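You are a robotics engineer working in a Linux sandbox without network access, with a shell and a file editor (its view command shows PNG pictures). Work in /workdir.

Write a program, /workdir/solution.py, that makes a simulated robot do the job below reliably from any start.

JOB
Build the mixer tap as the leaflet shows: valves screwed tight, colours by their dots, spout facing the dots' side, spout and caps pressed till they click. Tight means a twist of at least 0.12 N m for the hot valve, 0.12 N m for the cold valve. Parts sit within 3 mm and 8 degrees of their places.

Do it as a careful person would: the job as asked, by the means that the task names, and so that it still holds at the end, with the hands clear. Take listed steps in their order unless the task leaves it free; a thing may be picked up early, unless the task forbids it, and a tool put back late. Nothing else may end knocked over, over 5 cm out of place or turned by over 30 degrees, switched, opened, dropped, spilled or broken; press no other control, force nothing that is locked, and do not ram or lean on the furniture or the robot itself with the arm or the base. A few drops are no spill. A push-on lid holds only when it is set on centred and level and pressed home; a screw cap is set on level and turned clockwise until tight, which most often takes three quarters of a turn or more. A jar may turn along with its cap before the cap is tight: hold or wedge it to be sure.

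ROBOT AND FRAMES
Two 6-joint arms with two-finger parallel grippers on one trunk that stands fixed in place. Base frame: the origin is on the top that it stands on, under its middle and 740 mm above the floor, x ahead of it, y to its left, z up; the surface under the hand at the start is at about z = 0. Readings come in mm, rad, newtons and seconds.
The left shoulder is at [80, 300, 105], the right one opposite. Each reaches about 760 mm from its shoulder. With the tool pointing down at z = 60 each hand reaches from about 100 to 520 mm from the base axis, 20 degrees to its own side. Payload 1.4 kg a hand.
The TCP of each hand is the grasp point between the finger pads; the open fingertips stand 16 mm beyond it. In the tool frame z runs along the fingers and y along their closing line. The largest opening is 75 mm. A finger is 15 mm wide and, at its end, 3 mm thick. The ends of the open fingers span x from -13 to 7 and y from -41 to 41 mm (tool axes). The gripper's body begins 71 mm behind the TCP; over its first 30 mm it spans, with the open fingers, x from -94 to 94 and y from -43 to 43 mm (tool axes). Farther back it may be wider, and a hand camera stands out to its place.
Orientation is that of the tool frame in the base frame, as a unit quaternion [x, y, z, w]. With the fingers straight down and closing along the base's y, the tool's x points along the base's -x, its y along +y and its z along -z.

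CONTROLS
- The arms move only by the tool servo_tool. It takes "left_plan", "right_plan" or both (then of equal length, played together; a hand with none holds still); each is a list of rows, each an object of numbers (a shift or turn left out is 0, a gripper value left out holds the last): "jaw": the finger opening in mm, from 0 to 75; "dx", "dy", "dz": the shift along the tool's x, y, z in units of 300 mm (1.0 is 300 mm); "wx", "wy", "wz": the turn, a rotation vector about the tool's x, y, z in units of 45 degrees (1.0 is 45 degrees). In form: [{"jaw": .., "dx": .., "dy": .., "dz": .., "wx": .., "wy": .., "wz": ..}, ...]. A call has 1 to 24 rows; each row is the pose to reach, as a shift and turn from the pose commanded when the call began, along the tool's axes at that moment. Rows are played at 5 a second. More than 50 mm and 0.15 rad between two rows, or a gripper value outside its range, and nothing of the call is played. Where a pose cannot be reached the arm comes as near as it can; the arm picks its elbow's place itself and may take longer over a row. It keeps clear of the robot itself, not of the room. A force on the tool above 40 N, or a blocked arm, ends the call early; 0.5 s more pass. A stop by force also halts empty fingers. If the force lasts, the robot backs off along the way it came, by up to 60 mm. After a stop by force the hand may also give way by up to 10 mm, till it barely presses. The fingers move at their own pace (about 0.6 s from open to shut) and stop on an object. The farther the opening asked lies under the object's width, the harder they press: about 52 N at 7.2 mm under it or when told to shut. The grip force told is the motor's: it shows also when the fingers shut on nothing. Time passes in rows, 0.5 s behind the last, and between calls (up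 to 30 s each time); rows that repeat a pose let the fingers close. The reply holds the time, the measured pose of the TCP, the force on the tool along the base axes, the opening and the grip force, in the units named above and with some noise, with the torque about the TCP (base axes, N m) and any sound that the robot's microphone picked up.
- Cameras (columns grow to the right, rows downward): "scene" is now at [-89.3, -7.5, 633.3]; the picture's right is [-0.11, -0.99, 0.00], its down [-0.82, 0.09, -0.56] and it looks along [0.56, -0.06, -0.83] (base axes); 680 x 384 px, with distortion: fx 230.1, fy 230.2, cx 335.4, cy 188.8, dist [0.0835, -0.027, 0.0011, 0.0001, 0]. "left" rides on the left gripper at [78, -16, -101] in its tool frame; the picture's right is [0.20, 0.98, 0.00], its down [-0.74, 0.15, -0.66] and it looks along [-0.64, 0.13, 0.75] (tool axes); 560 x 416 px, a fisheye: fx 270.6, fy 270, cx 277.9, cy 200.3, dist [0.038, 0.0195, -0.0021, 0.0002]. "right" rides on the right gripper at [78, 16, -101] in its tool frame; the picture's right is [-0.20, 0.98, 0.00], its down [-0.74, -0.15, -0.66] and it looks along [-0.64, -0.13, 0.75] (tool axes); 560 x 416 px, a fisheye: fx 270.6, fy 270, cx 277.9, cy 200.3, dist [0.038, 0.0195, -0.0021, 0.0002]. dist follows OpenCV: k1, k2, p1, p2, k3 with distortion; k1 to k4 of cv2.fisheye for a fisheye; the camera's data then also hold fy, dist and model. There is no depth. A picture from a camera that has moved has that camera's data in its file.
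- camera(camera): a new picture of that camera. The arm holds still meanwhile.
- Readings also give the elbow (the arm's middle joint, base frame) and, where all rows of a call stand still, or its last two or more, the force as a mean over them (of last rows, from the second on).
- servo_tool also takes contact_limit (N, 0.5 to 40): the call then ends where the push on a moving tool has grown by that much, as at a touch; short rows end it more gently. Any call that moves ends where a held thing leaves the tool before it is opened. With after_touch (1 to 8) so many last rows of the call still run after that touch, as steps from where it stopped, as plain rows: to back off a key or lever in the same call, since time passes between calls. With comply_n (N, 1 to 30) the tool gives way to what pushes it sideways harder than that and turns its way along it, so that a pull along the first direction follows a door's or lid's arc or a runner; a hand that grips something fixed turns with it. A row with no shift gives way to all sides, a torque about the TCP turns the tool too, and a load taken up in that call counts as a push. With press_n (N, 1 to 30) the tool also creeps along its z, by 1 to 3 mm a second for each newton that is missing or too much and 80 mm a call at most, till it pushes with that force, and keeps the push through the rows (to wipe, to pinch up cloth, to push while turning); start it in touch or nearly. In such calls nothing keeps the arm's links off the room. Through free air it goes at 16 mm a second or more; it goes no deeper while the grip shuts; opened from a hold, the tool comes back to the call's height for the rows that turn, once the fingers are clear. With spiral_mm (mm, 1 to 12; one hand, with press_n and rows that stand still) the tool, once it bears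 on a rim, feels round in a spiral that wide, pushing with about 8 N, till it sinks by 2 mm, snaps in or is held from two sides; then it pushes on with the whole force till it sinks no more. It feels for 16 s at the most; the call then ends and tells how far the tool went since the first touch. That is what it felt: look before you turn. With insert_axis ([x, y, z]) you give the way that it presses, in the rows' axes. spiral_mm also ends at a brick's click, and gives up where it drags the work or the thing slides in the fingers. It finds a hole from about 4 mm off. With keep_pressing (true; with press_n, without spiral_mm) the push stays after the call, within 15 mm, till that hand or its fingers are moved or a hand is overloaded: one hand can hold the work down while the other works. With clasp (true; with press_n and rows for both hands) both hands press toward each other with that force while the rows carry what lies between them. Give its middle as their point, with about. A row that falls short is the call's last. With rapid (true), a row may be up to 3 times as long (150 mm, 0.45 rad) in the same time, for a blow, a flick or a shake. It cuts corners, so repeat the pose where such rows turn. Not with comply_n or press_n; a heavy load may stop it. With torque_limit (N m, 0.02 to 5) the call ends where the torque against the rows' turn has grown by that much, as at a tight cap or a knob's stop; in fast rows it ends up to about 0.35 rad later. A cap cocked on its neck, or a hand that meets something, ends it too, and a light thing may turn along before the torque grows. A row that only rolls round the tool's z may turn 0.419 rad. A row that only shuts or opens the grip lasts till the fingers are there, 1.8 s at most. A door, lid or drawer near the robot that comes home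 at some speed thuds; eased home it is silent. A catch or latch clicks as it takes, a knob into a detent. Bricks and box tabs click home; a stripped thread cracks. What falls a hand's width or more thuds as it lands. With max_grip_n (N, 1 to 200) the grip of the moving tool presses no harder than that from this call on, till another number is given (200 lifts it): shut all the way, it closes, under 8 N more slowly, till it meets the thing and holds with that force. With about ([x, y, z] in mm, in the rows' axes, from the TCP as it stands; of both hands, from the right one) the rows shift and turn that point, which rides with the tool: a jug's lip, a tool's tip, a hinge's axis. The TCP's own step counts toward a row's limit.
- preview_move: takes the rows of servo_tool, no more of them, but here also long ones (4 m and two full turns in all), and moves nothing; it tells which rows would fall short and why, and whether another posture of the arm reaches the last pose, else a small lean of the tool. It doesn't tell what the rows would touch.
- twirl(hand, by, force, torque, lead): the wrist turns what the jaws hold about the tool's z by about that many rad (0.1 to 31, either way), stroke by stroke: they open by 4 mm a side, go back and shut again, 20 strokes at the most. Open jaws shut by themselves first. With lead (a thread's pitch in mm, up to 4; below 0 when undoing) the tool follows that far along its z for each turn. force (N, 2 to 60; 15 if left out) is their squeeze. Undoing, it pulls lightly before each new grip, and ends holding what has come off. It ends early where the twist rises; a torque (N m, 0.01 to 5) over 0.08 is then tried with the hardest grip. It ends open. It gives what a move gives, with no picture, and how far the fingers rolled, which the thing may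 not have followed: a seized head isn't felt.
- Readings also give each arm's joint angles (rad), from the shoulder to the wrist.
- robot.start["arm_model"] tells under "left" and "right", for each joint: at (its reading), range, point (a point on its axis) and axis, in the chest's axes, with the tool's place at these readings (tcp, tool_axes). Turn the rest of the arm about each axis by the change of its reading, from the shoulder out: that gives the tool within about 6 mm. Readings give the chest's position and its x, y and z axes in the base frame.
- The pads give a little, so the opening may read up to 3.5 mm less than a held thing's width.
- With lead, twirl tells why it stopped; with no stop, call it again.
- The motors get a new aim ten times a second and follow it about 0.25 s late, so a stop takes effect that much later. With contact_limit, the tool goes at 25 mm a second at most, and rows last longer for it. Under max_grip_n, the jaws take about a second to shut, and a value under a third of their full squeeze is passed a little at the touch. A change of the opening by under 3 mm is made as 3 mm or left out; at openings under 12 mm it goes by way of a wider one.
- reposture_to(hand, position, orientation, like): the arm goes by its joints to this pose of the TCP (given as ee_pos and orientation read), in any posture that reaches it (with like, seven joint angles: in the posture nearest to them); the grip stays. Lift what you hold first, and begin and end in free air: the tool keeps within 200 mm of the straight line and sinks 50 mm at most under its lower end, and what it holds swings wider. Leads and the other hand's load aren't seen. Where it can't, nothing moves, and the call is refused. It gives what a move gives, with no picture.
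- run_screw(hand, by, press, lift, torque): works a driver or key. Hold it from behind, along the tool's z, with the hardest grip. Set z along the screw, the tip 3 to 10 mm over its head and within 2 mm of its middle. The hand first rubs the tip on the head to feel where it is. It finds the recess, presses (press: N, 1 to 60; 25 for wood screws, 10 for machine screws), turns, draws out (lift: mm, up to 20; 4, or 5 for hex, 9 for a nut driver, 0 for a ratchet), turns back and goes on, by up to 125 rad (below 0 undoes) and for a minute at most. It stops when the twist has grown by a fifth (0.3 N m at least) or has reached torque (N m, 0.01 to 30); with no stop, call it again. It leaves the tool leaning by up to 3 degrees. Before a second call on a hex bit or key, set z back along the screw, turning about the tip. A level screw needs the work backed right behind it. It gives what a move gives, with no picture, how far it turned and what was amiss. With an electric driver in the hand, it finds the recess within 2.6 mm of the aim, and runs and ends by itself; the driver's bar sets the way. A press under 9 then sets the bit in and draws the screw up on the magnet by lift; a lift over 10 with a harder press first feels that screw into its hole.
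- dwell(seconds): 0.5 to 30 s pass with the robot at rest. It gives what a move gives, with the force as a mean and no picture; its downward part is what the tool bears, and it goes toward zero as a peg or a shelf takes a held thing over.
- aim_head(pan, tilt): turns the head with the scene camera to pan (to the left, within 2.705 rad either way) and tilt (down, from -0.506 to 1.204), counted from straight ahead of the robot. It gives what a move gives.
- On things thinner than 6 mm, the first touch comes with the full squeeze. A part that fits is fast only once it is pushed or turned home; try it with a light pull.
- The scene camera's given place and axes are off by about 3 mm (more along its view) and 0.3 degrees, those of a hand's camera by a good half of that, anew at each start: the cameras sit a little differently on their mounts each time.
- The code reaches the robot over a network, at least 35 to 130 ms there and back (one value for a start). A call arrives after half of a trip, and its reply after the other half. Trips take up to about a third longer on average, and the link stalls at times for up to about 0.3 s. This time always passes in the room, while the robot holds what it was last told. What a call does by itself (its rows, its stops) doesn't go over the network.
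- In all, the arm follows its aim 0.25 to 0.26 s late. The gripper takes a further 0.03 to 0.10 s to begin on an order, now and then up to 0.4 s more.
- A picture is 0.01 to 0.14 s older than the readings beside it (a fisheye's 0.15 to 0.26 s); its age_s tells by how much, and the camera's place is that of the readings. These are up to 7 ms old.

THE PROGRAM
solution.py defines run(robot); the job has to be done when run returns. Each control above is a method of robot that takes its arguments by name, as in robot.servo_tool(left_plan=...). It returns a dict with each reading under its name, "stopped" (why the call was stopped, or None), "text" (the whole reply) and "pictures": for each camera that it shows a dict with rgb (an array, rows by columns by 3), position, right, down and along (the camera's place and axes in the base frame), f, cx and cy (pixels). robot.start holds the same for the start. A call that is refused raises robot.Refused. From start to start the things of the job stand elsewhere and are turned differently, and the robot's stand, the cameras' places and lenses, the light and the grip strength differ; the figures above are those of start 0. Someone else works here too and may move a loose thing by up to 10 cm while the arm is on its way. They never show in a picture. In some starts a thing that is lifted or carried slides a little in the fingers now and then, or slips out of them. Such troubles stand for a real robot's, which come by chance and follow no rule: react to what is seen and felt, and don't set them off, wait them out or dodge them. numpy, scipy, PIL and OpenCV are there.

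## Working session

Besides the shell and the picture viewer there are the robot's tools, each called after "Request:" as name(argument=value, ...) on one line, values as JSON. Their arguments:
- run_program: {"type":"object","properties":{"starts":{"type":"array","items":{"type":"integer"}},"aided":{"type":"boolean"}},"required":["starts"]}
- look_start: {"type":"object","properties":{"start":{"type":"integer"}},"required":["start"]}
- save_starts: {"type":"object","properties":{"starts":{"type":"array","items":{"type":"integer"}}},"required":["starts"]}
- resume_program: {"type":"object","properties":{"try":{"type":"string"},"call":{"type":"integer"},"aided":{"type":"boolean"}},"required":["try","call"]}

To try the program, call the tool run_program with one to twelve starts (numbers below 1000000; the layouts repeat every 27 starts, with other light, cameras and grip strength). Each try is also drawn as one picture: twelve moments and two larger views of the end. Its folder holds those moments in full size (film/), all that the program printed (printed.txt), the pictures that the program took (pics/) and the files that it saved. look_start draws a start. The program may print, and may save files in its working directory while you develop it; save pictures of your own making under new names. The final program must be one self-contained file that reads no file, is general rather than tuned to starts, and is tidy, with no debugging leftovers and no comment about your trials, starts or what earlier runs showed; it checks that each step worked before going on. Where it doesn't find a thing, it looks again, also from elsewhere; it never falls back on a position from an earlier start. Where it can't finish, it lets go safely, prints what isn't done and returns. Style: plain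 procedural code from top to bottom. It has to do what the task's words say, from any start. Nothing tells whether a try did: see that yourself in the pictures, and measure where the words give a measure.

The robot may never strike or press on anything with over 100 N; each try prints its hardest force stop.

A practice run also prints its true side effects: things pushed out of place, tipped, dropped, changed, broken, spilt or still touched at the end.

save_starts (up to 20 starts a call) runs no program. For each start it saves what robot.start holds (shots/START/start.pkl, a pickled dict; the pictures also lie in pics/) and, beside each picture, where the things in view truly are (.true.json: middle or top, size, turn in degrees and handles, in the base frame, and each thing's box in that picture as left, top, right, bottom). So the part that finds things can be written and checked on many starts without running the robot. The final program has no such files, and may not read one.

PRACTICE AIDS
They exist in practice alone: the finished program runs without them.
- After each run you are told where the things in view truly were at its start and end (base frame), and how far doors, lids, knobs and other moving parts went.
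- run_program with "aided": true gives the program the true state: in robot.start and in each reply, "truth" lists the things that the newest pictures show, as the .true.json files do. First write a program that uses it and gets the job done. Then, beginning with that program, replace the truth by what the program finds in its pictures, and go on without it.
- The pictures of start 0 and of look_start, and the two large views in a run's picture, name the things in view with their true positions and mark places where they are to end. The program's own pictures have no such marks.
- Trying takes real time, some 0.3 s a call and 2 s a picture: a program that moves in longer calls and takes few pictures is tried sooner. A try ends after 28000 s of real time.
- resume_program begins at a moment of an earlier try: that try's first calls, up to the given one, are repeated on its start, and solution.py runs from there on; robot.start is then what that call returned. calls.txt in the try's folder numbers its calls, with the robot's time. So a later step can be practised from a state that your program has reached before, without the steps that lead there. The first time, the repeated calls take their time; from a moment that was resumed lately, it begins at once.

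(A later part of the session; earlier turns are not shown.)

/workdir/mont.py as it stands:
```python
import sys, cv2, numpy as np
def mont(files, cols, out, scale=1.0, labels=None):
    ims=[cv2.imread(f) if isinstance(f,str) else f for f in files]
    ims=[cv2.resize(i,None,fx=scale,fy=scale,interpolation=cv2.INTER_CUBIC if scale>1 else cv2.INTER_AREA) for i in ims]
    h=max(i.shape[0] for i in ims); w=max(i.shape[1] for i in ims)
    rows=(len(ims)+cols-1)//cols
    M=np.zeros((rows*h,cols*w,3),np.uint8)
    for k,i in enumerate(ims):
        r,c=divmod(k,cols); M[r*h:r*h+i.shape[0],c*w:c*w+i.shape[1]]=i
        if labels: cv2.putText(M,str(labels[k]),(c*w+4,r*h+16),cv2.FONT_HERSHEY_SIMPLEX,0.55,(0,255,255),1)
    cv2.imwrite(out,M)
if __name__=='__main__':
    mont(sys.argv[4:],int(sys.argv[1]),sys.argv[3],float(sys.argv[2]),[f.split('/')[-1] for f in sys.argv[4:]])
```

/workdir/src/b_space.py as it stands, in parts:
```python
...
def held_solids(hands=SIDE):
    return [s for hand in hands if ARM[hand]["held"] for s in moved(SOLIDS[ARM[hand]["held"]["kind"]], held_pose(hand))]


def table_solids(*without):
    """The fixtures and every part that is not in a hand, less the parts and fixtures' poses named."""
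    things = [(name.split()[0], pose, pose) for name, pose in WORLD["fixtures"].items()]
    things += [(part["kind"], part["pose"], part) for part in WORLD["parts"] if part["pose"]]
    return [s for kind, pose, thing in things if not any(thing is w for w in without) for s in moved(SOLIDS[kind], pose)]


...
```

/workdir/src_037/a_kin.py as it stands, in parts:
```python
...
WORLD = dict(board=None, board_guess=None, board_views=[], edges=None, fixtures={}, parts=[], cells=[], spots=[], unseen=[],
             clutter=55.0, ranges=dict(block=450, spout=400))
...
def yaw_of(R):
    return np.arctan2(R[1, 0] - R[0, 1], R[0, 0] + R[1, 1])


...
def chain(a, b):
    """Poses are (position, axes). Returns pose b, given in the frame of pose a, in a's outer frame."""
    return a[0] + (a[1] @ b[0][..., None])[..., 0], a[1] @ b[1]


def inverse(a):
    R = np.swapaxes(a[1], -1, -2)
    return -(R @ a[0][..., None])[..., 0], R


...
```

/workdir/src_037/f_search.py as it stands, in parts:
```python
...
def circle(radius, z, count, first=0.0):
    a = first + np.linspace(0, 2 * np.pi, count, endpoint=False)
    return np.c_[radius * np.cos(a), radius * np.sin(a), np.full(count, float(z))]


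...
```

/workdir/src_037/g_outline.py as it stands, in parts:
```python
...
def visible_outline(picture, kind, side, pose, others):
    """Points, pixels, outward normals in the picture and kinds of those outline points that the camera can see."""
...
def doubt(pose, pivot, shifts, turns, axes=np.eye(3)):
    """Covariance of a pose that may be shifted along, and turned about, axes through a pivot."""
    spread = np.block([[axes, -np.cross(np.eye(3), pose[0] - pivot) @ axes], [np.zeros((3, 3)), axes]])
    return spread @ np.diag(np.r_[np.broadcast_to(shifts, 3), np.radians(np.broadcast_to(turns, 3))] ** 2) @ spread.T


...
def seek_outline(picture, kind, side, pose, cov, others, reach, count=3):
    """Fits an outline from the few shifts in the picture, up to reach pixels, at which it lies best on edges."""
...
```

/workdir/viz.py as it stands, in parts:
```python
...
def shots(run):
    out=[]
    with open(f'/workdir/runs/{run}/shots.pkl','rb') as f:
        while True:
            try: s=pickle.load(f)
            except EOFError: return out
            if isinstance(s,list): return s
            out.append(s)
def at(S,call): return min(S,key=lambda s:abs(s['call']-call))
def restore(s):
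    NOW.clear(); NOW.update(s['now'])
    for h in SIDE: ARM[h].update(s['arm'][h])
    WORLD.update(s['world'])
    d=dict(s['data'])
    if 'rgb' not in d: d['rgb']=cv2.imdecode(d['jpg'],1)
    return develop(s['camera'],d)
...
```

```bash
cd /workdir && cat dbg.py dbg_end.py summ.py fl.sh look.py viz.py sub.py; ls runs | tail -12; python3 summ.py 041
```

```text
import pickle,time,traceback,os
np.set_printoptions(precision=1,suppress=True,linewidth=170)
KINDS={'valve cover':'cover','cross handle':'handle','hot valve':'valve','cold valve':'valve','index cap':'cap','spout':'spout'}
SHOTS=[]; TRUTH={'calls':0,'depth':0,'tag':[]}
def log(*a):
    with open('log.txt','a') as f: print('%4d'%TRUTH['calls'],' '*TRUTH['depth'],*a,file=f)
def state():
    return dict(now={k:v for k,v in NOW.items() if k not in('robot','pictures','heard','arm_model')},call=TRUTH['calls'],
        arm={h:dict(ARM[h],held=ARM[h]['held'] and dict(ARM[h]['held']),barred=list(ARM[h]['barred'])) for h in SIDE},world=dict(WORLD,fixtures=dict(WORLD['fixtures']),parts=[dict(p) for p in WORLD['parts']],board_views=[]))
_photograph=photograph
def photograph(camera):
    p=_photograph(camera); d=dict(NOW['pictures'][camera]); d['jpg']=cv2.imencode('.png',d.pop('rgb'))[1]
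    with open('shots.pkl','ab') as f: pickle.dump(dict(state(),camera=camera,data=d,tag='/'.join(TRUTH['tag'])),f)
    return p
_call=call
def call(name,**k):
    TRUTH['calls']+=1; r=_call(name,**k); t=r['text']
    if r['stopped'] or 'out of reach' in t: log('STOP',r['stopped'],[l[:200] for l in t.split('\n') if 'out of reach' in l] or (t[:200] if r['stopped']=='refused' else ''))
    if 'press_n' in k: log('PRESS',('spiral' if 'spiral_mm' in k else k['press_n']),where([h for h in SIDE if h+'_plan' in k][0]),[l[:200] for l in t.split('\n') if not l.startswith(('left','right','chest','head','t:','truth'))])
    for l in t.split('\n'):
        if any(w in l.lower() for w in('sound','click','thud','crack','heard')): log('SOUND',l[:200])
    return r
def brief(v):
        if 'share' in v and 'merit' in v: return 'fit %.2f/%d'%(v['share'],v['support'])
        if 'way' in v: return 'plan %s drag s%.1f g%.1f tool %s lean %d y_z %.2f shift %s'%(v['hand'],v['score'],v['gain'],v['tool'][0],np.degrees(np.arccos(-v['tool'][1][2,2])),v['tool'][1][2,1],v['way'][-1])
        if 'tool' in v: return 'plan %s w%d j%d s%.1f tool %s lean %d%s'%(v['hand'],v['width'],v['jaw'],v['score'],v['tool'][0],np.degrees(np.arccos(-v['tool'][1][2,2])),' spot %s'%v['spot'][0] if 'spot' in v else '')
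        if 'kind' in v: return '%s %s %s'%(v['side'] or '',v['kind'],brief(v['pose']))
        return 'pic' if 'camera' in v else 'dict'
    if isinstance(v,tuple) and len(v)==2 and isinstance(v[1],np.ndarray) and v[1].shape==(3,3): return '%s t%.0f'%(v[0],np.degrees(tilt_of(v[1])))
    if isinstance(v,(list,tuple)): return '['+', '.join(brief(x) for x in v[:6])+']'
    return '%.2f'%v if isinstance(v,float) else str(v)
def traced(name,enter=False,extra=None):
    fn=globals()[name]
    def w(*a,**k):
        s=' '.join(brief(x) for x in a)
        if enter: log(name,s)
        TRUTH['depth']+=1; TRUTH['tag'].append(name)
        try: r=fn(*a,**k)
        finally: TRUTH['depth']-=1; TRUTH['tag'].pop()
        log(name if enter else name+' '+s,'->',brief(r),extra(*a) if extra else ''); return r
    globals()[name]=w
_set_jaw=set_jaw
def set_jaw(hand,jaw,force=200):
    w=_set_jaw(hand,jaw,force)
    if jaw==0 and 'screw_down' not in TRUTH['tag']: log('grip %.1f'%w,where(hand))
    return w
def true_of(kind): return [(t['centre'],t['yaw'],t['tilt']) for t in NOW.get('truth',[]) if KINDS.get(t['name'])==kind]
def held_note(pic):
    h=ARM[pic['camera']]['held']; d=chain(inverse(h['gripped']),h['in_hand']); G=h['gripped'][1]
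    return 'shift %s turn %s'%(h['in_hand'][0]+h['in_hand'][1][:,2]*10-h['gripped'][0]-G[:,2]*10,np.degrees(G@turn_vector(d[1])))
def where(hand,*a):
    return 'at %s F %s w %.1f'%(tool_pose(hand)[0],np.array(NOW[hand+'_ft_force']),opening(hand))
for n in('mount','square_up','take_again','press_again','drag','pick_up','put_down','put_in_place','screw_down','inspect','feed'): traced(n,True)
for n in('survey_station','survey_parts','plan_for','refit','off_seat','stroke_plan','look_at'): traced(n)
traced('calibrate',extra=lambda h:(ARM[h]['calibrated'],np.degrees(ARM[h]['fix'][:6])))
traced('watch',extra=lambda h:'eye %s'%chain(inverse(WORLD['board']),true_camera(OTHER[h],joints(OTHER[h])))[0]); traced('cross_check',extra=lambda p,b:'foot %s tilt %.1f true %s'%(chain(inverse(b),held_pose(p['camera']))[0],np.degrees(tilt_of(b[1].T@held_pose(p['camera'])[1])),[t for t in true_of(ARM[p['camera']]['held']['kind']) if length((np.array(t[0])-held_pose(p['camera'])[0])*FLAT)<60]))
traced('measure_held',extra=held_note); traced('lower',extra=where); traced('press_home',True,extra=where)
_board_in=board_in
def board_in(pic):
    f=measure_board(pic,False,.42); b=WORLD['board']; tcp=true_pose(pic['camera'],pic['q'])[0]
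    h=ARM[pic['camera']]['held']
    log('board',brief(f),f and chain(f['pose'],inverse(b))[0]+f['pose'][1]@b[1].T@tcp-tcp,'foot %s'%chain(inverse(f['pose'] if f else b),chain(true_pose(pic['camera'],pic['q']),h['in_hand']))[0] if h else ''); return f['pose'] if f else b
_mount=mount
def mount(*a):
    with open('state_%s_%s.pkl'%(a[0],a[1] if len(a)<3 else 'loose'),'wb') as f: pickle.dump((ARM,WORLD,TRUTH['calls']),f)
    log('parts',[brief(p) for p in loose_parts()]); return _mount(*a)
def resume(robot,path,step):
    A,W,c=pickle.load(open('/workdir/runs/%s/state_%s_%s.pkl'%(path,*step),'rb')); NOW.update(robot.start,robot=robot); ARM.update(A); WORLD.update(W); TRUTH['calls']=c
    if 'left_ee_pos' not in NOW: call('dwell',seconds=.5)
    return STEPS[STEPS.index(step):]
def resume_at(robot,path,call_no):
    with open('/workdir/runs/%s/shots.pkl'%path,'rb') as f:
        while True:
            s=pickle.load(f)
            if s['call']>=call_no: break
    assert s['call']==call_no,s['call']
    NOW.update(robot.start,robot=robot); ARM.update(s['arm']); WORLD.update(s['world']); TRUTH['calls']=call_no
    for h in SIDE:
        if ARM[h]['held']: ARM[h]['held']=[p for p in WORLD['parts'] if p['pose'] is None][0]
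    if 'left_ee_pos' not in NOW: call('dwell',seconds=.5)
_nudge=nudge
def nudge(hand,shift,*a,**k):
    if TRUTH['tag'][-1:]==['feed']: log('nudge_up')
    return _nudge(hand,shift,*a,**k)
_run=run
def run(robot):
    try: _run(robot)
    except Exception: log(traceback.format_exc()); print(traceback.format_exc()[-600:])
    log('cpu',time.process_time())
import sys,glob,re
for d in sorted(sum([glob.glob('/workdir/runs/'+a+'*') for a in sys.argv[1:]],[]),key=lambda d:(d.split('/')[-1][:3],int(d.split('start')[1]))):
    try: L=open(d+'/log.txt').read().split('\n')
    except Exception: print(d,'no log'); continue
    out=[]; cur=None; head=[]
    for l in L:
        t=l[5:].strip(); n=l[:4].strip()
        if t.startswith('mount ->'): cur.append('' if 'True' in t else 'FAILED'); continue
        if t.startswith('mount '): cur=[n+':'+'-'.join(w[:2] for w in t.split()[1:])]; out.append(cur); continue
        c=cur if cur is not None else head
        if t.startswith('calibrate') and 'False' in t: c.append('NOCAL')
        elif t.startswith('survey') and 'False' in t: c.append('NOSURVEY')
        elif t.startswith('plan_for'): c.append('NOPLAN' if 'None]' in t.split('->')[1][-8:] else t.split('plan ')[1][0].upper()+('~' if 'spot' in t else ''))
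        elif t.startswith('STOP'): c.append('' if 'torque' in t or 'it sank' in t else 'reach@'+n if 'out of reach' in t else 'STOP@%s(%s)'%(n,re.sub(r'.*hand\): ','',t)[:40]))
        elif t.startswith('SOUND'): c.append(t[13:])
        elif t.startswith('PRESS'): c.append('p'+t.split()[1])
        elif t.startswith('look_at'): c.append('o' if 'pic' in t else 'x')
        elif t.startswith('lower') and 'False' in t: c.append('held@'+n if ' 6 [' in t or l.startswith('    ') and 0 else '')
        elif t.startswith('nudge_up'): c.append('miss@'+n)
        elif t.startswith('board None'): c.append('b?')
        elif t.startswith('measure_held') and 'False' in t: c.append('h?')
        elif t.startswith('off_seat'): v=t.split('->')[1].strip(' []').split(','); c.append('z'+v[0][:4]+('/%.0f'%(57.3*float(v[1])) if len(v)>1 and ('handle' in t or 'spout' in t) else ''))
        elif t.startswith('square_up') and '->' not in t: cur=[n+':sq-'+t.split()[1][:2]]; out.append(cur)
        elif t.startswith('square_up'): pass
        elif t.startswith('cross_check'): c.append('' if '-> True' in t else 'c?')
        elif t.startswith('watch'): c.append('' if '-> True' in t else 'NOWATCH')
        elif re.search(r'-> (False|None)',t) and not t.startswith(('set_aside','inspect','drag')): c.append(t.split()[0]+'!'+n)
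        elif t.startswith(('drag','press_again','take_again')) and '->' not in t: c.append(t.split()[0]+'@'+n)
        elif 'Error' in l: c.append(l[:100])
        elif t.startswith('cpu'): head.append('calls %s cpu %d'%(n,float(t.split()[1])))
    f=lambda c:re.sub(r'\b([ox])( \1)+\b',lambda m:m[1]+str(len(m[0])//2+1),' '.join(w for w in c if w))
    print(d.split('/')[-1],f(head),'|',' | '.join(f(c) for c in out))
#!/bin/sh
# fl.sh run from to
awk -v a=$2 -v b=$3 '$1>=a && $1<=b' runs/$1/log.txt | grep -v "measure_held pic -> True\|  grip " | sed 's/cross_check pic \[[^]]*\] t[0-9]* ->/cc/; s/  */ /g' | cut -c1-${4:-150}
from viz import *
ims=[]
for a in sys.argv[1:]:
    run,calls,*rest=a.split(':'); S=shots(run); tgt=[float(x) for x in rest[0].split(',')] if rest else None
    for c in calls.split(','):
        s=at(S,int(c)); pic=restore(s); h=s['camera']
        P=chain(WORLD['board'],(np.array(tgt),np.eye(3)))[0] if tgt else true_pose(h,pic['q'])[0]+true_pose(h,pic['q'])[1]@PAD
        half=float(rest[1]) if len(rest)>1 else 55
        im=crop(pic,P,half,190/half); cv2.putText(im,'%s %d'%(run[4:],s['call']),(5,20),0,.6,(0,255,255),2); ims.append(im)
        print(run,s['call'],s['tag'],[(t['name'][:5],t['centre'],t['tilt']) for t in s['now'].get('truth',[]) if length(np.array(t['centre'])-P)<40])
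n=min(4,len(ims))
while len(ims)%n: ims.append(ims[0]*0)
cv2.imwrite('v/a.png',np.vstack([np.hstack(ims[k:k+n]) for k in range(0,len(ims),n)]))
from off import *
from mont import mont
def shots(run):
    out=[]
    with open(f'/workdir/runs/{run}/shots.pkl','rb') as f:
        while True:
            try: s=pickle.load(f)
            except EOFError: return out
            if isinstance(s,list): return s
            out.append(s)
def at(S,call): return min(S,key=lambda s:abs(s['call']-call))
def restore(s):
    NOW.clear(); NOW.update(s['now'])
    for h in SIDE: ARM[h].update(s['arm'][h])
    WORLD.update(s['world'])
    d=dict(s['data'])
    if 'rgb' not in d: d['rgb']=cv2.imdecode(d['jpg'],1)
    return develop(s['camera'],d)
def all_truth(S):
    return list({(t['name'],tuple(t['centre'])):t for s in S for t in s['now'].get('truth',[])}.values())
def crop(pic,centre,half=40,scale=5,marks=(),gain=1.0):
    u,v=project(pic,centre); k=scale
    M=np.array([[k,0,-k*(u-half)],[0,k,-k*(v-half)]],float)
    im=cv2.warpAffine(np.clip(pic['rgb'][...,::-1]*gain,0,255).astype(np.uint8),M,(int(2*half*k),int(2*half*k)),flags=cv2.INTER_CUBIC)
    for uv,col in marks:
        for p in uv: cv2.circle(im,(int(round((M[0,0]*p[0]+M[0,2])*4)),int(round((M[1,1]*p[1]+M[1,2])*4))),4,col,-1,cv2.LINE_AA,2)
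    return im
def sub(f,a,b,n=1):
    s=open('/workdir/src/'+f).read(); assert a in s,(f,a); open('/workdir/src/'+f,'w').write(s.replace(a,b) if n==0 else s.replace(a,b,n))
def swap(f,start,end,new):
    s=open('/workdir/src/'+f).read(); a=s.index(start); b=s.index(end,a+1) if end else len(s); open('/workdir/src/'+f,'w').write(s[:a]+new+s[b:])
037_start25
037_start7
037_start9
038_start7
039_start7
040_start7
041_start16
041_start19
041_start4
041_start5
041_start6
041_start8
041_start4 o13 calls 1029 cpu 183 | 96:va-ho R~ o L z-0.0 | 276:va-co R~ reach@290 h? reach@293 h? o L miss@337 STOP@351(the force on the tool passed its limit a) pspiral b? z-0.1 | 401:co-ho R z-1.2 | 448:co-co L z-0.6 | 495:ha-ho R b? b? z-0.2/2 | 540:ha-co R refit!542 pick_up!542 o R z-0.0/2 | 588:ca-ho L h? p10 p16 p23 snap z-0.4 | 639:ca-co L pick_up!650 o R c? p10 p16 p23 snap z-0.6 | 698:sp-No R pick_up!700 R refit!703 STOP@707(the force on the tool passed its limit a) held@707 pick_up!709 R refit!711 STOP@712(the force on the tool passed its limit a) reach@713 pick_up!714 R c? c? miss@745 c? miss@761 p10 p16 p23 p29 press_home!797 zNone o z2.59/-5 o zNone press_again@809 take_again@809 p10 p16 snap b? z-1.0/1 | 832:sq-sp o z-0.6/14 take_again@837 o z-9.3/14 take_again@859 o z-0.6/13 take_again@879 o z-4.8/9 take_again@900 o z-2.1/14 take_again@920 | 935:sq-ha o z-0.0/-9 take_again@940 o z2.34/11 take_again@953 o z0.12/-5 take_again@973 o z-5.8/13 take_again@988 o b? z1.70/-36 take_again@1009 held@1020 take_again!1022 | 1022:sq-ha o z2.18/-0
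041_start5 o15 calls 726 cpu 136 | 99:va-ho L~ o2 L h? miss@157 STOP@169(the force on the tool passed its limit a) pspiral z-0.3 | 212:va-co L~ o L c? z-0.2 | 319:co-ho L z-0.2 | 367:co-co L z-0.2 | 412:ha-ho L z-0.7/-2 | 454:ha-co L z-0.6/2 | 498:ca-ho L c? p10 snap z-0.9 | 542:ca-co L pick_up!553 o L pick_up!569 o L drag@571 p4 p4 p4 p4 p4 o L drag@587 p4 p4 p4 p4 p4 o L c? p10 p16 p23 snap z-2.3 | 652:sp-No R p10 p16 p23 snap b? z-0.6/1 | 715:sq-sp o z2.31/2 | 720:sq-ha o z-0.9/-4 | 722:sq-ha o z-1.2/-1
041_start6 o4 calls 686 cpu 121 | 74:va-ho L~ o L z-1.2 | 181:va-co L~ held@190 pick_up!192 o L drag@195 p4 p4 p4 p4 p4 p4 o L~ o L held@243 pick_up!245 o L held@256 pick_up!258 o L h? z-2.5 | 344:co-ho L z-0.3 | 396:co-co L z-0.0 | 444:ha-ho L b? b? c? z-0.4/-1 | 485:ha-co L b? c? b? z-0.4/1 | 526:ca-ho L refit!528 pick_up!528 L refit!530 pick_up!530 L c? c? miss@563 h? c? c? snap c? p10 p16 p23 p29 STOP@599(the force on the tool passed its limit a) press_home!601 z-3.4 press_again@604 take_again@604 p10 p16 p23 p29 STOP@622(the force on the tool passed its limit a) press_home!623 press_again!625 z-3.8 press_again@626 take_again@626 p10 p16 p23 p29 STOP@642(the force on the tool passed its limit a) press_home!643 press_again!645 z-4.2 press_again@646 take_again@646 p10 p16 p23 p29 STOP@662(the force on the tool passed its limit a) press_home!663 press_again!665 z-4.3 press_again@666 take_again@666 p10 p16 p23 p29 STOP@681(the force on the tool passed its limit a) press_home!682 press_again!684 put_in_place!684 FAILED
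041_start8 o8 calls 582 cpu 151 | 75:va-ho R z-0.0 | 158:va-co R c? z-0.4 | 247:co-ho R z-0.5 | 292:co-co NOPLAN | 292:sp-No-Tr R b? b? miss@321 b? b? b? b? miss@345 b? b? b? b? miss@371 b? b? b? b? miss@400 b? reach@406 reach@407 b? miss@415 h? b? reach@420 h? b? reach@423 h? b? reach@426 reach@427 h? b? miss@431 b? feed!437 put_in_place!439 o9 x o7 x o3 x2 o6 x2 o x2 o x o x o x o2 x2 o x2 o x o2 x3 o3 x o9 x2 o2 x FAILED FAILED
041_start16 o4 calls 253 cpu 55 | 69:va-ho L z-0.4 | 169:va-co L~ o R c? c? miss@231 c? pspiral h? stroke_plan!251 screw_down!251 stroke_plan!251 screw_down!251 put_in_place!251 FAILED
041_start19 o14 calls 737 cpu 122 | 101:va-ho L~ h? o L c? z0.19 | 212:va-co L put_in_place!226 o L z-0.0 | 322:co-ho L z-0.2 | 366:co-co L z-0.8 | 410:ha-ho L z-0.3/-2 | 454:ha-co L b? b? b? z-0.4/-4 | 500:ca-ho L c? h? c? p10 p16 p23 snap z-3.3 | 540:ca-co L c? c? p10 p16 p23 snap z-0.9 | 581:sp-No R b? feed!603 b? b? reach@629 p10 p16 p23 p29 press_home!653 z-4.0/3 press_again@656 take_again@656 p10 p16 snap z-0.6/-1 | 672:sq-sp o z-4.9/9 take_again@677 b? o z-4.3/6 take_again@696 b? o z0.62/2 | 717:sq-ha o z2.47/-10 take_again@719 o z1.64/2 | 733:sq-ha o z2.24/-2
```

```bash
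cd /workdir && ./fl.sh 041_start8 292 445 190 | head -120
```

```text
 292 board fit 0.85/208 [-0.4 0.5 0.2] 
 292 off_seat pic cover [ 331.2 -187.2 62. ] t0 -> [-0.50, 0.00] 
 292 put_in_place -> True 
 292 mount -> True 
 292 parts [' spout [ 632.7 -277.5 7.1] t0', ' handle [ 338.7 -364. -0.2] t0', 'cold cap [140.2 -78.5 0.5] t0', ' handle [115.4 -14.6 -0.2] t0', 'hot cap [ 535.7 -514.7 0.2] t0', ' cover [ 7
 292 mount cover cold
 292 plan_for [ cover [ 754.6 -277.4 -0. ] t0] cold -> [None, None] 
 292 parts [' spout [ 632.7 -277.5 7.1] t0', ' handle [ 338.7 -364. -0.2] t0', 'cold cap [140.2 -78.5 0.5] t0', ' handle [115.4 -14.6 -0.2] t0', 'hot cap [ 535.7 -514.7 0.2] t0', ' cover [ 7
 292 mount spout None True
 292 plan_for [ spout [ 632.7 -277.5 7.1] t0] None -> [ spout [ 632.7 -277.5 7.1] t0, plan right w18 j44 s-1.6 tool [ 627.2 -272.3 91. ] lean 75] 
 292 pick_up spout [ 632.7 -277.5 7.1] t0 plan right w18 j44 s-1.6 tool [ 627.2 -272.3 91. ] lean 75
 294 refit pic spout [ 632.4 -279.4 8.4] t0 -> True 
 300 lower right [ 625.2 -271.9 91.2] t105 6 [-0.7 0.7 0.3] 8 -> True at [ 624.9 -272.5 90.6] F [-2.4 -0.8 1.2] w 44.3
 304 pick_up -> True 
 304 put_in_place right None True
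 304 feed right [ 0. 0. 43.] t0
 307 watch right -> True eye [-200.3 254.2 349.9]
 308 board None None foot [-2.6 4.1 68.7]
 309 board fit 0.62/136 [-0.2 -2.2 -3.3] 
 309 cc True foot [-2. 4. 68.5] tilt 2.1 true [([353.0, -269.0, 148.0], -47.0, 1)]
 315 lower right [ 379.6 -234.4 141.2] t105 -> False at [ 379.4 -235.2 142.3] F [-2.2 -1. 2.7] w 18.1
 318 lower right [ 379.6 -234.4 122.2] t105 3 -> False at [ 380. -237.1 140.8] F [-4. 2.8 8. ] w 18.1
 320 board None None foot [ 3.3 -2.5 62.4]
 321 board fit 0.64/140 [-0.1 -1.9 -3. ] 
 321 cc True foot [ 3. -2.8 62.9] tilt 1.5 true [([353.0, -271.0, 142.0], -46.0, 1)]
 321 nudge_up
 326 board None None foot [ 0.8 0. 73.1]
 327 board fit 0.61/140 [-0.1 -1.5 -2.6] 
 327 cc True foot [-2.4 0.8 73.4] tilt 3.6 true [([353.0, -271.0, 149.0], -46.0, 3)]
 331 board None None foot [ 1.1 -0.3 66.6]
 332 board fit 0.64/140 [ 0.1 -1.6 -2.7] 
 332 cc True foot [ 0.7 -0.4 66.8] tilt 1.2 true [([351.0, -272.0, 143.0], -45.0, 1)]
 334 board None None foot [ 0.3 -0.5 68.5]
 335 board fit 0.64/139 [ 0.3 -1.8 -2.7] 
 335 cc True foot [-0.6 -0.6 68.7] tilt 0.8 true [([351.0, -271.0, 145.0], -45.0, 2)]
 339 lower right [ 378.7 -233.2 135. ] t100 -> False at [ 378.5 -234.5 141.9] F [-0.8 -1.7 2. ] w 18.1
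 342 lower right [ 378.7 -233.2 116. ] t100 3 -> False at [ 378.5 -236.8 140.2] F [-3. 1.7 8.1] w 18.1
 344 board None None foot [ 3.9 -3.2 65.7]
 345 board fit 0.65/143 [ 0.3 -1.6 -2.9] 
 345 cc True foot [ 4.1 -3. 65.4] tilt 1.2 true [([352.0, -271.0, 144.0], -46.0, 2)]
 345 nudge_up
 350 board None None foot [-2.6 -1. 68.5]
 351 board fit 0.66/145 [ 0.6 -2. -2.9] 
 351 cc True foot [ 0.5 -1.3 68. ] tilt 1.1 true [([353.0, -271.0, 145.0], -45.0, 3)]
 354 board None None foot [ 0.9 1.3 71.3]
 355 board fit 0.66/146 [ 0.5 -1.8 -2.6] 
 355 cc True foot [-1. 1.6 71.3] tilt 0.9 true [([354.0, -270.0, 145.0], -44.0, 3)]
 359 board None None foot [-1.2 -0.2 70. ]
 360 board fit 0.67/148 [ 0.4 -1.6 -2.7] 
 360 cc True foot [-2.8 0.4 69.7] tilt 1.7 true [([354.0, -271.0, 145.0], -45.0, 3)]
 365 lower right [ 380.1 -237. 132.1] t97 -> False at [ 380. -238. 140.] F [-0.9 3.7 7.8] w 18.1
 368 lower right [ 380.1 -237. 113.1] t97 3 -> False at [ 379.1 -240.3 138.7] F [-2.8 1.7 13.7] w 18.1
 370 board None None foot [ 3.4 -0.9 65.7]
 371 board fit 0.68/146 [ 0.7 -1.6 -2.7] 
 371 cc True foot [ 1.3 -0.2 65.3] tilt 1.2 true [([353.0, -274.0, 143.0], -46.0, 1)]
 371 nudge_up
 376 watch right -> True eye [-195. 296.8 276.1]
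 377 board None None foot [-1.4 2. 66.5]
 378 board fit 0.62/144 [-0. -0.5 -2.4] 
 378 cc True foot [-1.6 2.3 66.1] tilt 2.0 true [([353.0, -275.0, 143.0], -46.0, 2)]
 382 board None None foot [-3.2 -3.6 65.7]
 383 board fit 0.61/138 [ 0.2 0.7 -1.9] 
 383 cc True foot [-3.9 -3.9 66.1] tilt 1.4 true [([348.0, -275.0, 145.0], -46.0, 3)]
 387 board None None foot [-1.6 -0.3 67. ]
 388 board fit 0.61/141 [ 0.7 0.9 -1.6] 
 388 cc True foot [-2.7 -0. 66.7] tilt 0.4 true [([350.0, -274.0, 145.0], -46.0, 3)]
 394 lower right [ 378.1 -237.8 135.6] t93 -> False at [ 377. -239.1 140.2] F [-0.1 1.3 3.9] w 18.1
 397 lower right [ 379.3 -239.4 116.6] t93 3 -> False at [ 376. -240.7 138.5] F [ 0.6 0.7 12.1] w 18.1
 399 board None None foot [-2. -0.4 57.7]
 400 board fit 0.61/132 [ 0.3 0.3 -2. ] 
 400 cc True foot [ 1.8 -1.1 57.6] tilt 3.9 true [([349.0, -275.0, 143.0], -48.0, 1)]
 400 nudge_up
 404 board None None foot [-9.3 -0.2 79.1]
 405 board fit 0.63/155 [ 0.3 0.6 -1.6] 
 405 cc True foot [-6.9 -0.3 78.8] tilt 8.6 true [([352.0, -274.0, 152.0], -46.0, 2)]
 406 STOP None ['right hand out of reach, approached as far as the arm can: row 1 (row 1: joint 5 at its end (1 is at the shoulder); short by 10.0 mm and 0.052 rad)']
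 407 STOP None ['right hand out of reach, approached as far as the arm can: row 1 (row 1: joint 5 at its end (1 is at the shoulder); short by 6.0 mm and 0.052 rad)']
 407 lower right [ 377.5 -237.9 130.7] t84 -> False at [ 379.3 -239.1 150. ] F [ 0.7 1.6 -1. ] w 18.1
 412 lower right [ 376.3 -236.3 111.7] t84 3 -> False at [ 378.2 -241.3 141.4] F [-0.5 0.6 4.7] w 18.1
 414 board None None foot [-6.3 -0.3 70.4]
 415 board fit 0.62/146 [ 0.3 0.5 -1.6] 
 415 cc True foot [-6.2 -0.2 70.4] tilt 8.4 true [([351.0, -275.0, 143.0], -47.0, 1)]
 415 nudge_up
 418 measure_held pic -> False shift [ 0. -0. 0.] turn [0. 0. 0.]
 418 board None None foot [-5.3 -0.7 70.3]
 419 board fit 0.64/152 [ 0. 0.2 -1.8] 
 419 cc True foot [-4.1 -1.1 70.6] tilt 8.0 true [([350.0, -275.0, 143.0], -48.0, 1)]
 420 STOP None ['right hand out of reach, approached as far as the arm can: row 1 (row 1: joint 5 at its end (1 is at the shoulder); short by 8.0 mm and 0.052 rad)']
 421 measure_held pic -> False shift [-0. 0. 0.] turn [0. 0. 0.]
 421 board None None foot [-2.8 3.3 75.2]
 422 board fit 0.64/157 [ 0.1 0.3 -1.7] 
 422 cc True foot [-5.3 3.8 74.9] tilt 7.7 true [([350.0, -275.0, 142.0], -48.0, 1)]
 423 STOP None ['right hand out of reach, approached as far as the arm can: row 1 (row 1: joint 5 at its end (1 is at the shoulder); short by 7.0 mm and 0.052 rad)']
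 424 measure_held pic -> False shift [-0. 0. 0.] turn [0. 0. 0.]
 424 board None None foot [-5.4 5.8 77.9]
 425 board fit 0.66/161 [ 0.3 0.8 -1.4] 
 425 cc True foot [ 4.1 4. 78.7] tilt 7.9 true [([350.0, -275.0, 143.0], -47.0, 1)]
 426 STOP stopped in row 3 (right hand): the force on the tool passed its limit at 44 N (the readings are from after the stop); the commanded pose is now the measured one ['right hand out of
 427 STOP stopped in row 3 (right hand): the force on the tool passed its limit at 43 N (the readings are from after the stop); the commanded pose is now the measured one ['right hand out of
 427 lower right [ 375.1 -229.2 128.6] t84 -> False at [ 387.3 -221.1 128.9] F [ 2.2 3. -2.8] w 18.2
 428 lower right [ 373.5 -230.3 109.6] t84 3 -> False at [ 387.3 -220.6 132.7] F [ 1.3 -0.7 8.1] w 18.2
 430 measure_held pic -> False shift [-0. -0. 0.] turn [0. 0. 0.]
 430 board None None foot [ 0.2 1.6 65.1]
 431 board fit 0.65/140 [ 0. 0.2 -1.2] 
 431 cc True foot [-4.2 1.6 64.4] tilt 13.7 true [([362.0, -255.0, 150.0], -43.0, 17)]
 431 nudge_up
 435 watch right -> True eye [-143.3 244.1 173.1]
 436 board None None foot [-3.1 -0.7 72.3]
 437 board fit 0.71/91 [ 0.8 1.1 -0.5] 
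 437 cc True foot [-2.8 -0.6 72.1] tilt 13.2 true [([361.0, -256.0, 156.0], -44.0, 17)]
 437 feed -> False 
 439 put_in_place -> False 
```

```bash
cd /workdir && ./fl.sh 041_start19 581 737 190; echo; ./fl.sh 041_start19 212 230
```

```text
 581 board fit 0.84/229 [ 0.5 -0.8 0.3] 
 581 off_seat pic cold cap [253. 185.8 106.5] t0 -> [-0.93, -0.00] 
 581 put_in_place -> True 
 581 mount -> True 
 581 parts [' spout [404.9 54.8 8.7] t0']
 581 mount spout None
 581 plan_for [ spout [404.9 54.8 8.7] t0] None -> [ spout [404.9 54.8 8.7] t0, plan right w18 j44 s-1.4 tool [408.3 48.1 94.6] lean 59] 
 581 pick_up spout [404.9 54.8 8.7] t0 plan right w18 j44 s-1.4 tool [408.3 48.1 94.6] lean 59
 586 refit pic spout [403.1 55.3 7.5] t0 -> True 
 593 lower right [406.8 48. 90.9] t120 6 [ 0.4 -0.8 0.5] 8 -> True at [406. 47.7 89.7] F [3.9 0.6 0.5] w 44.1
 597 pick_up -> True 
 597 put_in_place right None False
 597 feed right [ 0. 0. 43.] t0
 601 watch right -> True eye [ -34.1 -135.3 217.5]
 602 board None None foot [11.3 15.7 68.3]
 603 board fit 0.78/139 [-0.8 0.1 0.5] 
 603 cc True foot [ 8.8 14.9 66.7] tilt 13.3 true [([213.0, 262.0, 137.0], -87.0, 12)]
 603 feed -> False 
 605 feed right [ 0. 0. 43.] t0
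 609 watch right -> True eye [ 84.8 -196.6 127.2]
 610 board None None foot [ 6.9 -3.4 69.7]
 611 board fit 0.69/117 [-0.2 -0.8 0.3] 
 611 cc True foot [ 2. -5. 68.8] tilt 3.1 true [([206.0, 257.0, 147.0], -88.0, 3)]
 617 lower right [258.4 246.5 151.5] t106 -> True at [257.8 246.3 151.7] F [ 0.3 1. -1.2] w 17.9
 624 lower right [258.4 246.5 132.5] t106 3 -> False at [256.4 247.5 137.7] F [ 1.2 -0.2 2.6] w 17.9
 626 board None None foot [-0.2 -1.5 43.7]
 627 board fit 0.72/103 [-0.3 -1.3 0.3] 
 627 cc True foot [ 0.3 -1.2 43.6] tilt 1.5 true [([206.0, 259.0, 123.0], -89.0, 1)]
 627 feed -> True 
 629 STOP None ["left hand out of reach, approached as far as the arm can: row 4 (row 4: the arm can't take that pose from this posture; short by 27.0 mm and 0.07 rad)"]
 630 press_home right
 631 PRESS 10 at [254. 249.7 134.9] F [-0.4 -3.8 8.3] w 17.9 []
 632 PRESS 16 at [252.6 250.1 132.2] F [ 0.5 -6.1 13.9] w 17.9 []
 633 PRESS 23 at [251.6 250.6 128.8] F [ 1.4 -13. 21.5] w 18.3 []
 635 PRESS 29 at [251.1 247.1 118.1] F [-0.7 -8.5 25.7] w 19.1 []
 653 press_home -> False at [254.4 246. 132.6] F [-0.3 1.5 5. ] w 17.9
 656 board fit 0.63/44 [ 0.1 -0.7 0.6] 
 656 off_seat pic spout [253.1 260.8 43. ] t0 -> [-4.04, 0.05] 
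 656 press_again spout [253.1 260.8 43. ] t0 1.50
 656 take_again spout [253.1 260.8 43. ] t0 [253.1 260.8 44.5] t0
 658 board fit 0.70/51 [-1.4 0.3 0.1] 
 663 lower right [255.1 254.6 110.8] t120 6 [ 0.4 -0.8 0.5] 8 -> True at [255.9 254.4 110.3] F [1.1 1. 1. ] w 44.1
 664 take_again -> plan right w18 j44 s-1.2 tool [256.9 254.3 110.4] lean 59 
 664 press_home right
 665 PRESS 10 at [254.9 254. 106. ] F [ 2.9 -4.7 11.1] w 18.3 []
 666 PRESS 16 at [253.5 254.1 102.1] F [ 5. -10.8 15.3] w 18.3 ['heard: snap']
 666 SOUND heard: snap
 669 press_home -> True at [255.8 252.8 104.6] F [-0.5 -4.8 4.2] w 18.3
 671 press_again -> True 
 672 board fit 0.59/56 [-0.4 0.3 -0.1] 
 672 off_seat pic spout [253.1 260.8 43. ] t0 -> [-0.63, -0.01] 
 672 put_in_place -> True 
 672 mount -> True 
 672 square_up spout [253.1 260.8 43. ] t0
 677 look_at [208.1 260.9 153. ] 170 280 spout [253.1 260.8 43. ] t0 -> pic 
 677 board fit 0.83/103 [ 0.5 -0.9 0.7] 
 677 off_seat pic spout [253.1 260.8 43. ] t0 [-0.7 -0.5 -0.3 -0.2 0. 0.2 0.3 0.5 0.7] -> [-4.99, 0.15] 
 677 take_again spout [253.1 260.8 43. ] t0 [253.1 260.8 43. ] t0
 682 board None None 
 687 lower right [256.2 253.9 126.9] t105 6 [ 0.4 -0.9 0.3] 8 -> True at [255.4 253.2 127. ] F [0.8 0.2 0.9] w 44.1
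 688 take_again -> plan right w18 j44 s-1.4 tool [256.2 253.9 126.9] lean 75 
 696 look_at [208.1 260.9 153. ] 170 280 spout [253.1 260.8 43. ] t0 -> pic 
 696 board fit 0.88/99 [0.5 0.5 1.1] 
 696 off_seat pic spout [253.1 260.8 43. ] t0 [-0.7 -0.5 -0.3 -0.2 0. 0.2 0.3 0.5 0.7] -> [-4.32, 0.10] 
 696 take_again spout [253.1 260.8 43. ] t0 [253.1 260.8 43. ] t0
 701 board None None 
 708 lower right [257.5 254.7 126.9] t105 6 [ 0.6 -0.8 0.3] 8 -> True at [258. 255.3 128.7] F [-1.4 -2.8 0.1] w 44.1
 709 take_again -> plan right w18 j44 s-1.3 tool [257.5 254.7 126.9] lean 75 
 717 look_at [208.1 260.9 153. ] 170 280 spout [253.1 260.8 43. ] t0 -> pic 
 717 board fit 0.79/48 [ 0.1 -0.7 -1.7] 
 717 off_seat pic spout [253.1 260.8 43. ] t0 [-0.7 -0.5 -0.3 -0.2 0. 0.2 0.3 0.5 0.7] -> [0.62, 0.03] 
 717 square_up -> None 
 717 square_up handle [253. 185.8 88.5] t0
 719 look_at [253. 185.8 98.5] 170 280 handle [253. 185.8 88.5] t0 -> pic 
 719 board fit 0.80/73 [ 0.5 0. -0.1] 
 719 off_seat pic handle [253. 185.8 88.5] t0 [-0.7 -0.5 -0.3 -0.2 0. 0.2 0.3 0.5 0.7] -> [2.47, -0.17] 
 719 take_again handle [253. 185.8 88.5] t0 [253. 185.8 88.5] t0
 721 board fit 0.89/92 [-0.6 -0.2 1. ] 
 727 lower left [252.9 188.6 108. ] t180 6 [ 0. -0. 1.] 8 -> True at [252.6 188.3 107.8] F [-0.1 0.8 0.7] w 74.9
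 728 take_again -> plan left w57 j75 s-0.8 tool [253.5 188.8 107. ] lean 0 
 733 look_at [253. 185.8 98.5] 170 280 handle [253. 185.8 88.5] t0 -> pic 
 733 board fit 0.89/120 [ 0.7 -0.3 0.9] 
 733 off_seat pic handle [253. 185.8 88.5] t0 [-0.7 -0.5 -0.3 -0.2 0. 0.2 0.3 0.5 0.7] -> [1.64, 0.03] 
 733 square_up -> None 
 733 square_up handle [253.3 335.8 88.5] t0
 735 look_at [253.3 335.8 98.5] 170 280 handle [253.3 335.8 88.5] t0 -> pic 
 735 board fit 0.70/78 [-0.4 0.9 0.5] 
 735 off_seat pic handle [253.3 335.8 88.5] t0 [-0.7 -0.5 -0.3 -0.2 0. 0.2 0.3 0.5 0.7] -> [2.24, -0.03] 
 735 square_up -> None 
 737 cpu 122.619976476

 212 board fit 0.82/230 [-0.8 0.6 0.2] 
 212 off_seat pic hot valve [253.3 335.8 42. ] t0 -> [0.19, -0.00] 
 212 screw_down -> True 
 212 put_in_place -> True 
 212 mount -> True 
 212 parts [' spout [401.8 59.5 7.7] t0', ' cover [ 28.1 118.8 0.3] t0', ' handle [215.8 -47.4 -0.4] t0', 'hot cap [ 370.5 -138.2 -0. ] t0', ' cover [
 212 mount valve cold
 212 plan_for [cold valve [419.9 648.1 15.6] t98] cold -> [cold valve [419.9 648.1 15.6] t98, plan left w24 j42 s-1.8 tool [384.3 648.6 17.7] lean 37]
 212 pick_up cold valve [419.9 648.1 15.6] t98 plan left w24 j42 s-1.8 tool [384.3 648.6 17.7] lean 37
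 215 refit pic cold valve [419.9 648.1 15.6] t98 -> True 
 222 lower left [381.9 649.9 19.9] t144 6 [-0.6 0. 0.8] 8 -> True at [383.2 649.8 20. ] F [-1.4 -2.1 -0.3] w 42.5
 226 pick_up -> True 
 226 put_in_place left cold False
 226 put_in_place -> False 
 227 put_down left [354.3 693.4 15.9] t98
```

```bash
cd /workdir && cat > q19.py <<'E'
from viz import *
ims=[]
for a in sys.argv[1:]:
    run,calls=a.split(':'); S=shots(run)
    for c in calls.split(','):
        s=at(S,int(c)); pic=restore(s)
        board, others = WORLD["board"], table_solids(WORLD["board"]) + held_solids()
        fit=seek_outline(pic, "board", None, board, doubt(board, pic["eye"], 3, 1), others, 8, 2)
        P,uv,n,k=visible_outline(pic,'board',None,fit['pose'],others)
        print(run,s['call'],'%.2f %d'%(fit['share'],fit['support']),len(P))
        im=np.ascontiguousarray(pic['rgb'][...,::-1]).copy()
        im=cv2.resize(im,None,fx=1.4,fy=1.4,interpolation=cv2.INTER_CUBIC)
        for p in uv: cv2.circle(im,(int((p[0]+.5)*1.4),int((p[1]+.5)*1.4)),1,(0,255,0),-1)
        cv2.putText(im,'%s %d'%(run[4:],s['call']),(5,20),0,.6,(0,255,255),2); ims.append(im)
while len(ims)%2: ims.append(ims[0]*0)
cv2.imwrite('v/a.png',np.vstack([np.hstack(ims[k:k+2]) for k in range(0,len(ims),2)]))
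E
python3 q19.py 041_start8:334,335 041_start19:610,611
```

```text
041_start8 334 0.00 0 0
041_start8 335 0.64 139 219
041_start19 610 0.67 26 40
041_start19 611 0.69 117 170
```

View /workdir/v/a.png

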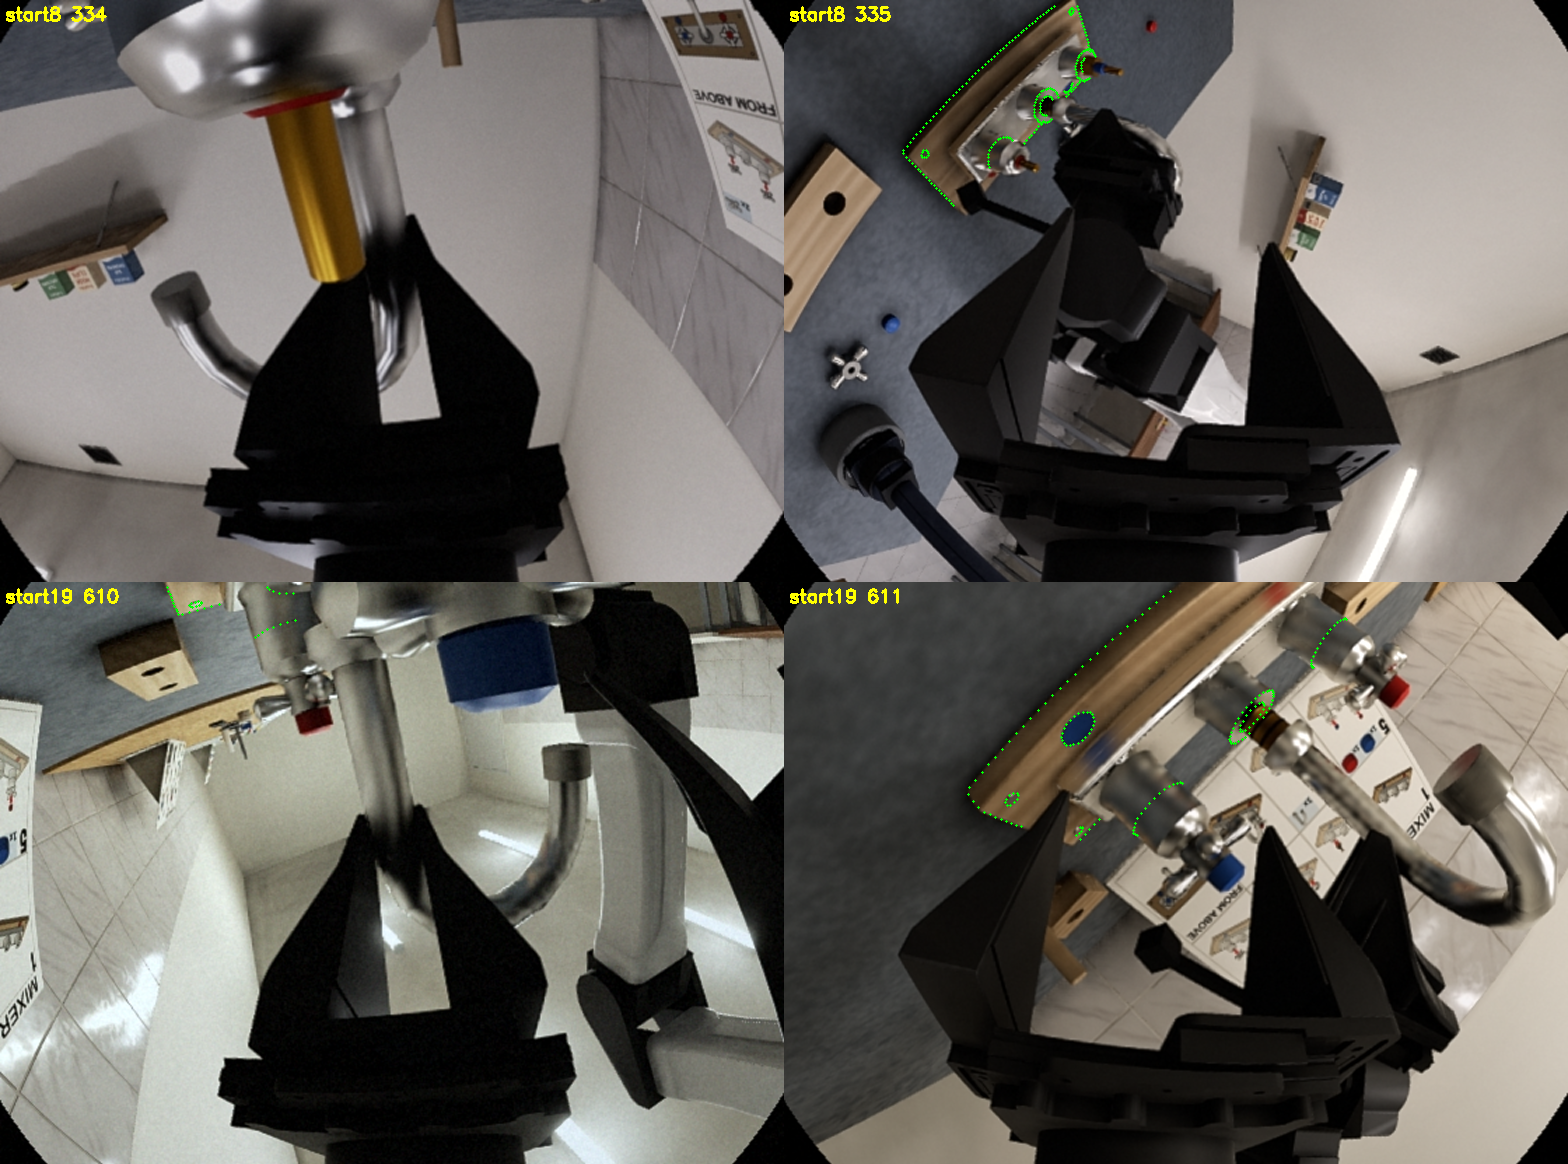

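```bash
cd /workdir && cat > q20.py <<'E'
from viz import *
for a in sys.argv[1:]:
    run,c0=a.split(':'); S=shots(run); print(run); last=None
    for s in S:
        if s['call']<int(c0): continue
        T=s['now'].get('truth',[]); b=s['world']['board']; by=np.degrees(yaw_of(b[1]))
        row=[(t['name'][:2],list(np.round(chain(inverse(b),(np.array(t['centre']),np.eye(3)))[0]).astype(int)),round(((t['yaw']-by+45)%90-45) if 'handle' in t['name'] else (t['yaw']-by+180)%360-180),t['tilt']) for t in T if t['name'] in('spout','cross handle')]
        r=' '.join('%s %s y%d t%d'%(n,','.join(map(str,p)),y,t) for n,p,y,t in row)
        if r!=last: print(s['call'],s['tag'].split('/')[-1],r)
        last=r
E
python3 q20.py 041_start19:581 041_start4:695
```

```text
041_start19
581 put_in_place cr -74,-3,97 y-2 t1 cr 76,-3,97 y-8 t1 sp 201,104,88 y0 t0
597 pick_up cr -74,-3,97 y-2 t1 cr 76,-3,97 y-8 t1 sp 201,105,101 y1 t1
602 feed cr -74,-3,97 y-2 t1 cr 76,-3,97 y-8 t1 sp -1,-40,137 y3 t12
610 feed cr -74,-3,97 y-2 t1 cr 76,-3,97 y-8 t1 sp 4,-47,147 y2 t3
626 feed cr -74,-3,97 y-2 t1 cr 76,-3,97 y-8 t1 sp 2,-47,123 y1 t1
656 put_in_place cr -74,-3,97 y-2 t1 cr 76,-3,97 y-8 t1 sp 2,-49,123 y1 t2
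672 put_in_place cr -74,-3,97 y-2 t1 cr 76,-3,97 y-10 t1 sp 4,-46,123 y4 t0
733 look_at cr -74,-3,97 y-2 t1 cr 76,-3,97 y2 t1 sp 4,-46,123 y4 t0
041_start4
698 put_in_place cr -73,1,97 y-1 t1 cr 77,1,97 y-1 t1 sp 202,108,88 y0 t0
703 pick_up cr -73,1,97 y-1 t1 cr 77,1,97 y-1 t1 sp 206,107,89 y-4 t6
711 pick_up cr -73,1,97 y-1 t1 cr 77,1,97 y-1 t1 sp 203,115,94 y-11 t9
717 pick_up cr -73,1,97 y-1 t1 cr 77,1,97 y-1 t1 sp 203,107,89 y-9 t6
727 pick_up cr -73,1,97 y-1 t1 cr 77,1,97 y-1 t1 sp 204,106,116 y9 t2
732 feed cr -73,1,97 y-1 t1 cr 77,1,97 y-1 t1 sp 3,-16,156 y8 t1
744 feed cr -73,1,97 y-1 t1 cr 77,1,97 y-1 t1 sp 1,-14,144 y8 t2
750 feed cr -73,1,97 y-1 t1 cr 77,1,97 y-1 t1 sp 2,-16,149 y9 t1
760 feed cr -73,1,97 y-1 t1 cr 77,1,97 y-1 t1 sp 1,-14,144 y9 t2
766 feed cr -73,1,97 y-1 t1 cr 77,1,97 y-1 t1 sp 2,-16,155 y10 t1
770 feed cr -73,1,97 y-1 t1 cr 77,1,97 y-1 t1 sp 4,-35,155 y11 t8
774 feed cr -73,1,97 y-1 t1 cr 77,1,97 y-1 t1 sp -3,-32,157 y11 t11
786 feed cr -73,1,97 y-1 t1 cr 77,1,97 y-1 t1 sp -1,-34,138 y11 t9
800 put_in_place cr -73,1,97 y-1 t1 cr 77,1,97 y-1 t1 sp 7,-47,127 y13 t6
832 put_in_place cr -73,1,97 y-1 t1 cr 77,1,97 y-1 t1 sp 12,-41,123 y13 t0
953 look_at cr -73,1,97 y11 t1 cr 77,1,97 y-1 t1 sp 12,-41,123 y13 t0
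973 look_at cr -73,1,97 y-5 t1 cr 77,1,97 y-1 t1 sp 12,-41,123 y13 t0
988 look_at cr -73,1,97 y9 t1 cr 77,1,97 y-1 t1 sp 12,-41,123 y13 t0
1009 look_at cr -73,2,98 y-14 t0 cr 77,1,97 y-1 t1 sp 12,-41,123 y13 t0
1027 look_at cr -73,1,97 y-11 t1 cr 77,1,97 y-1 t1 sp 12,-41,123 y13 t0
```

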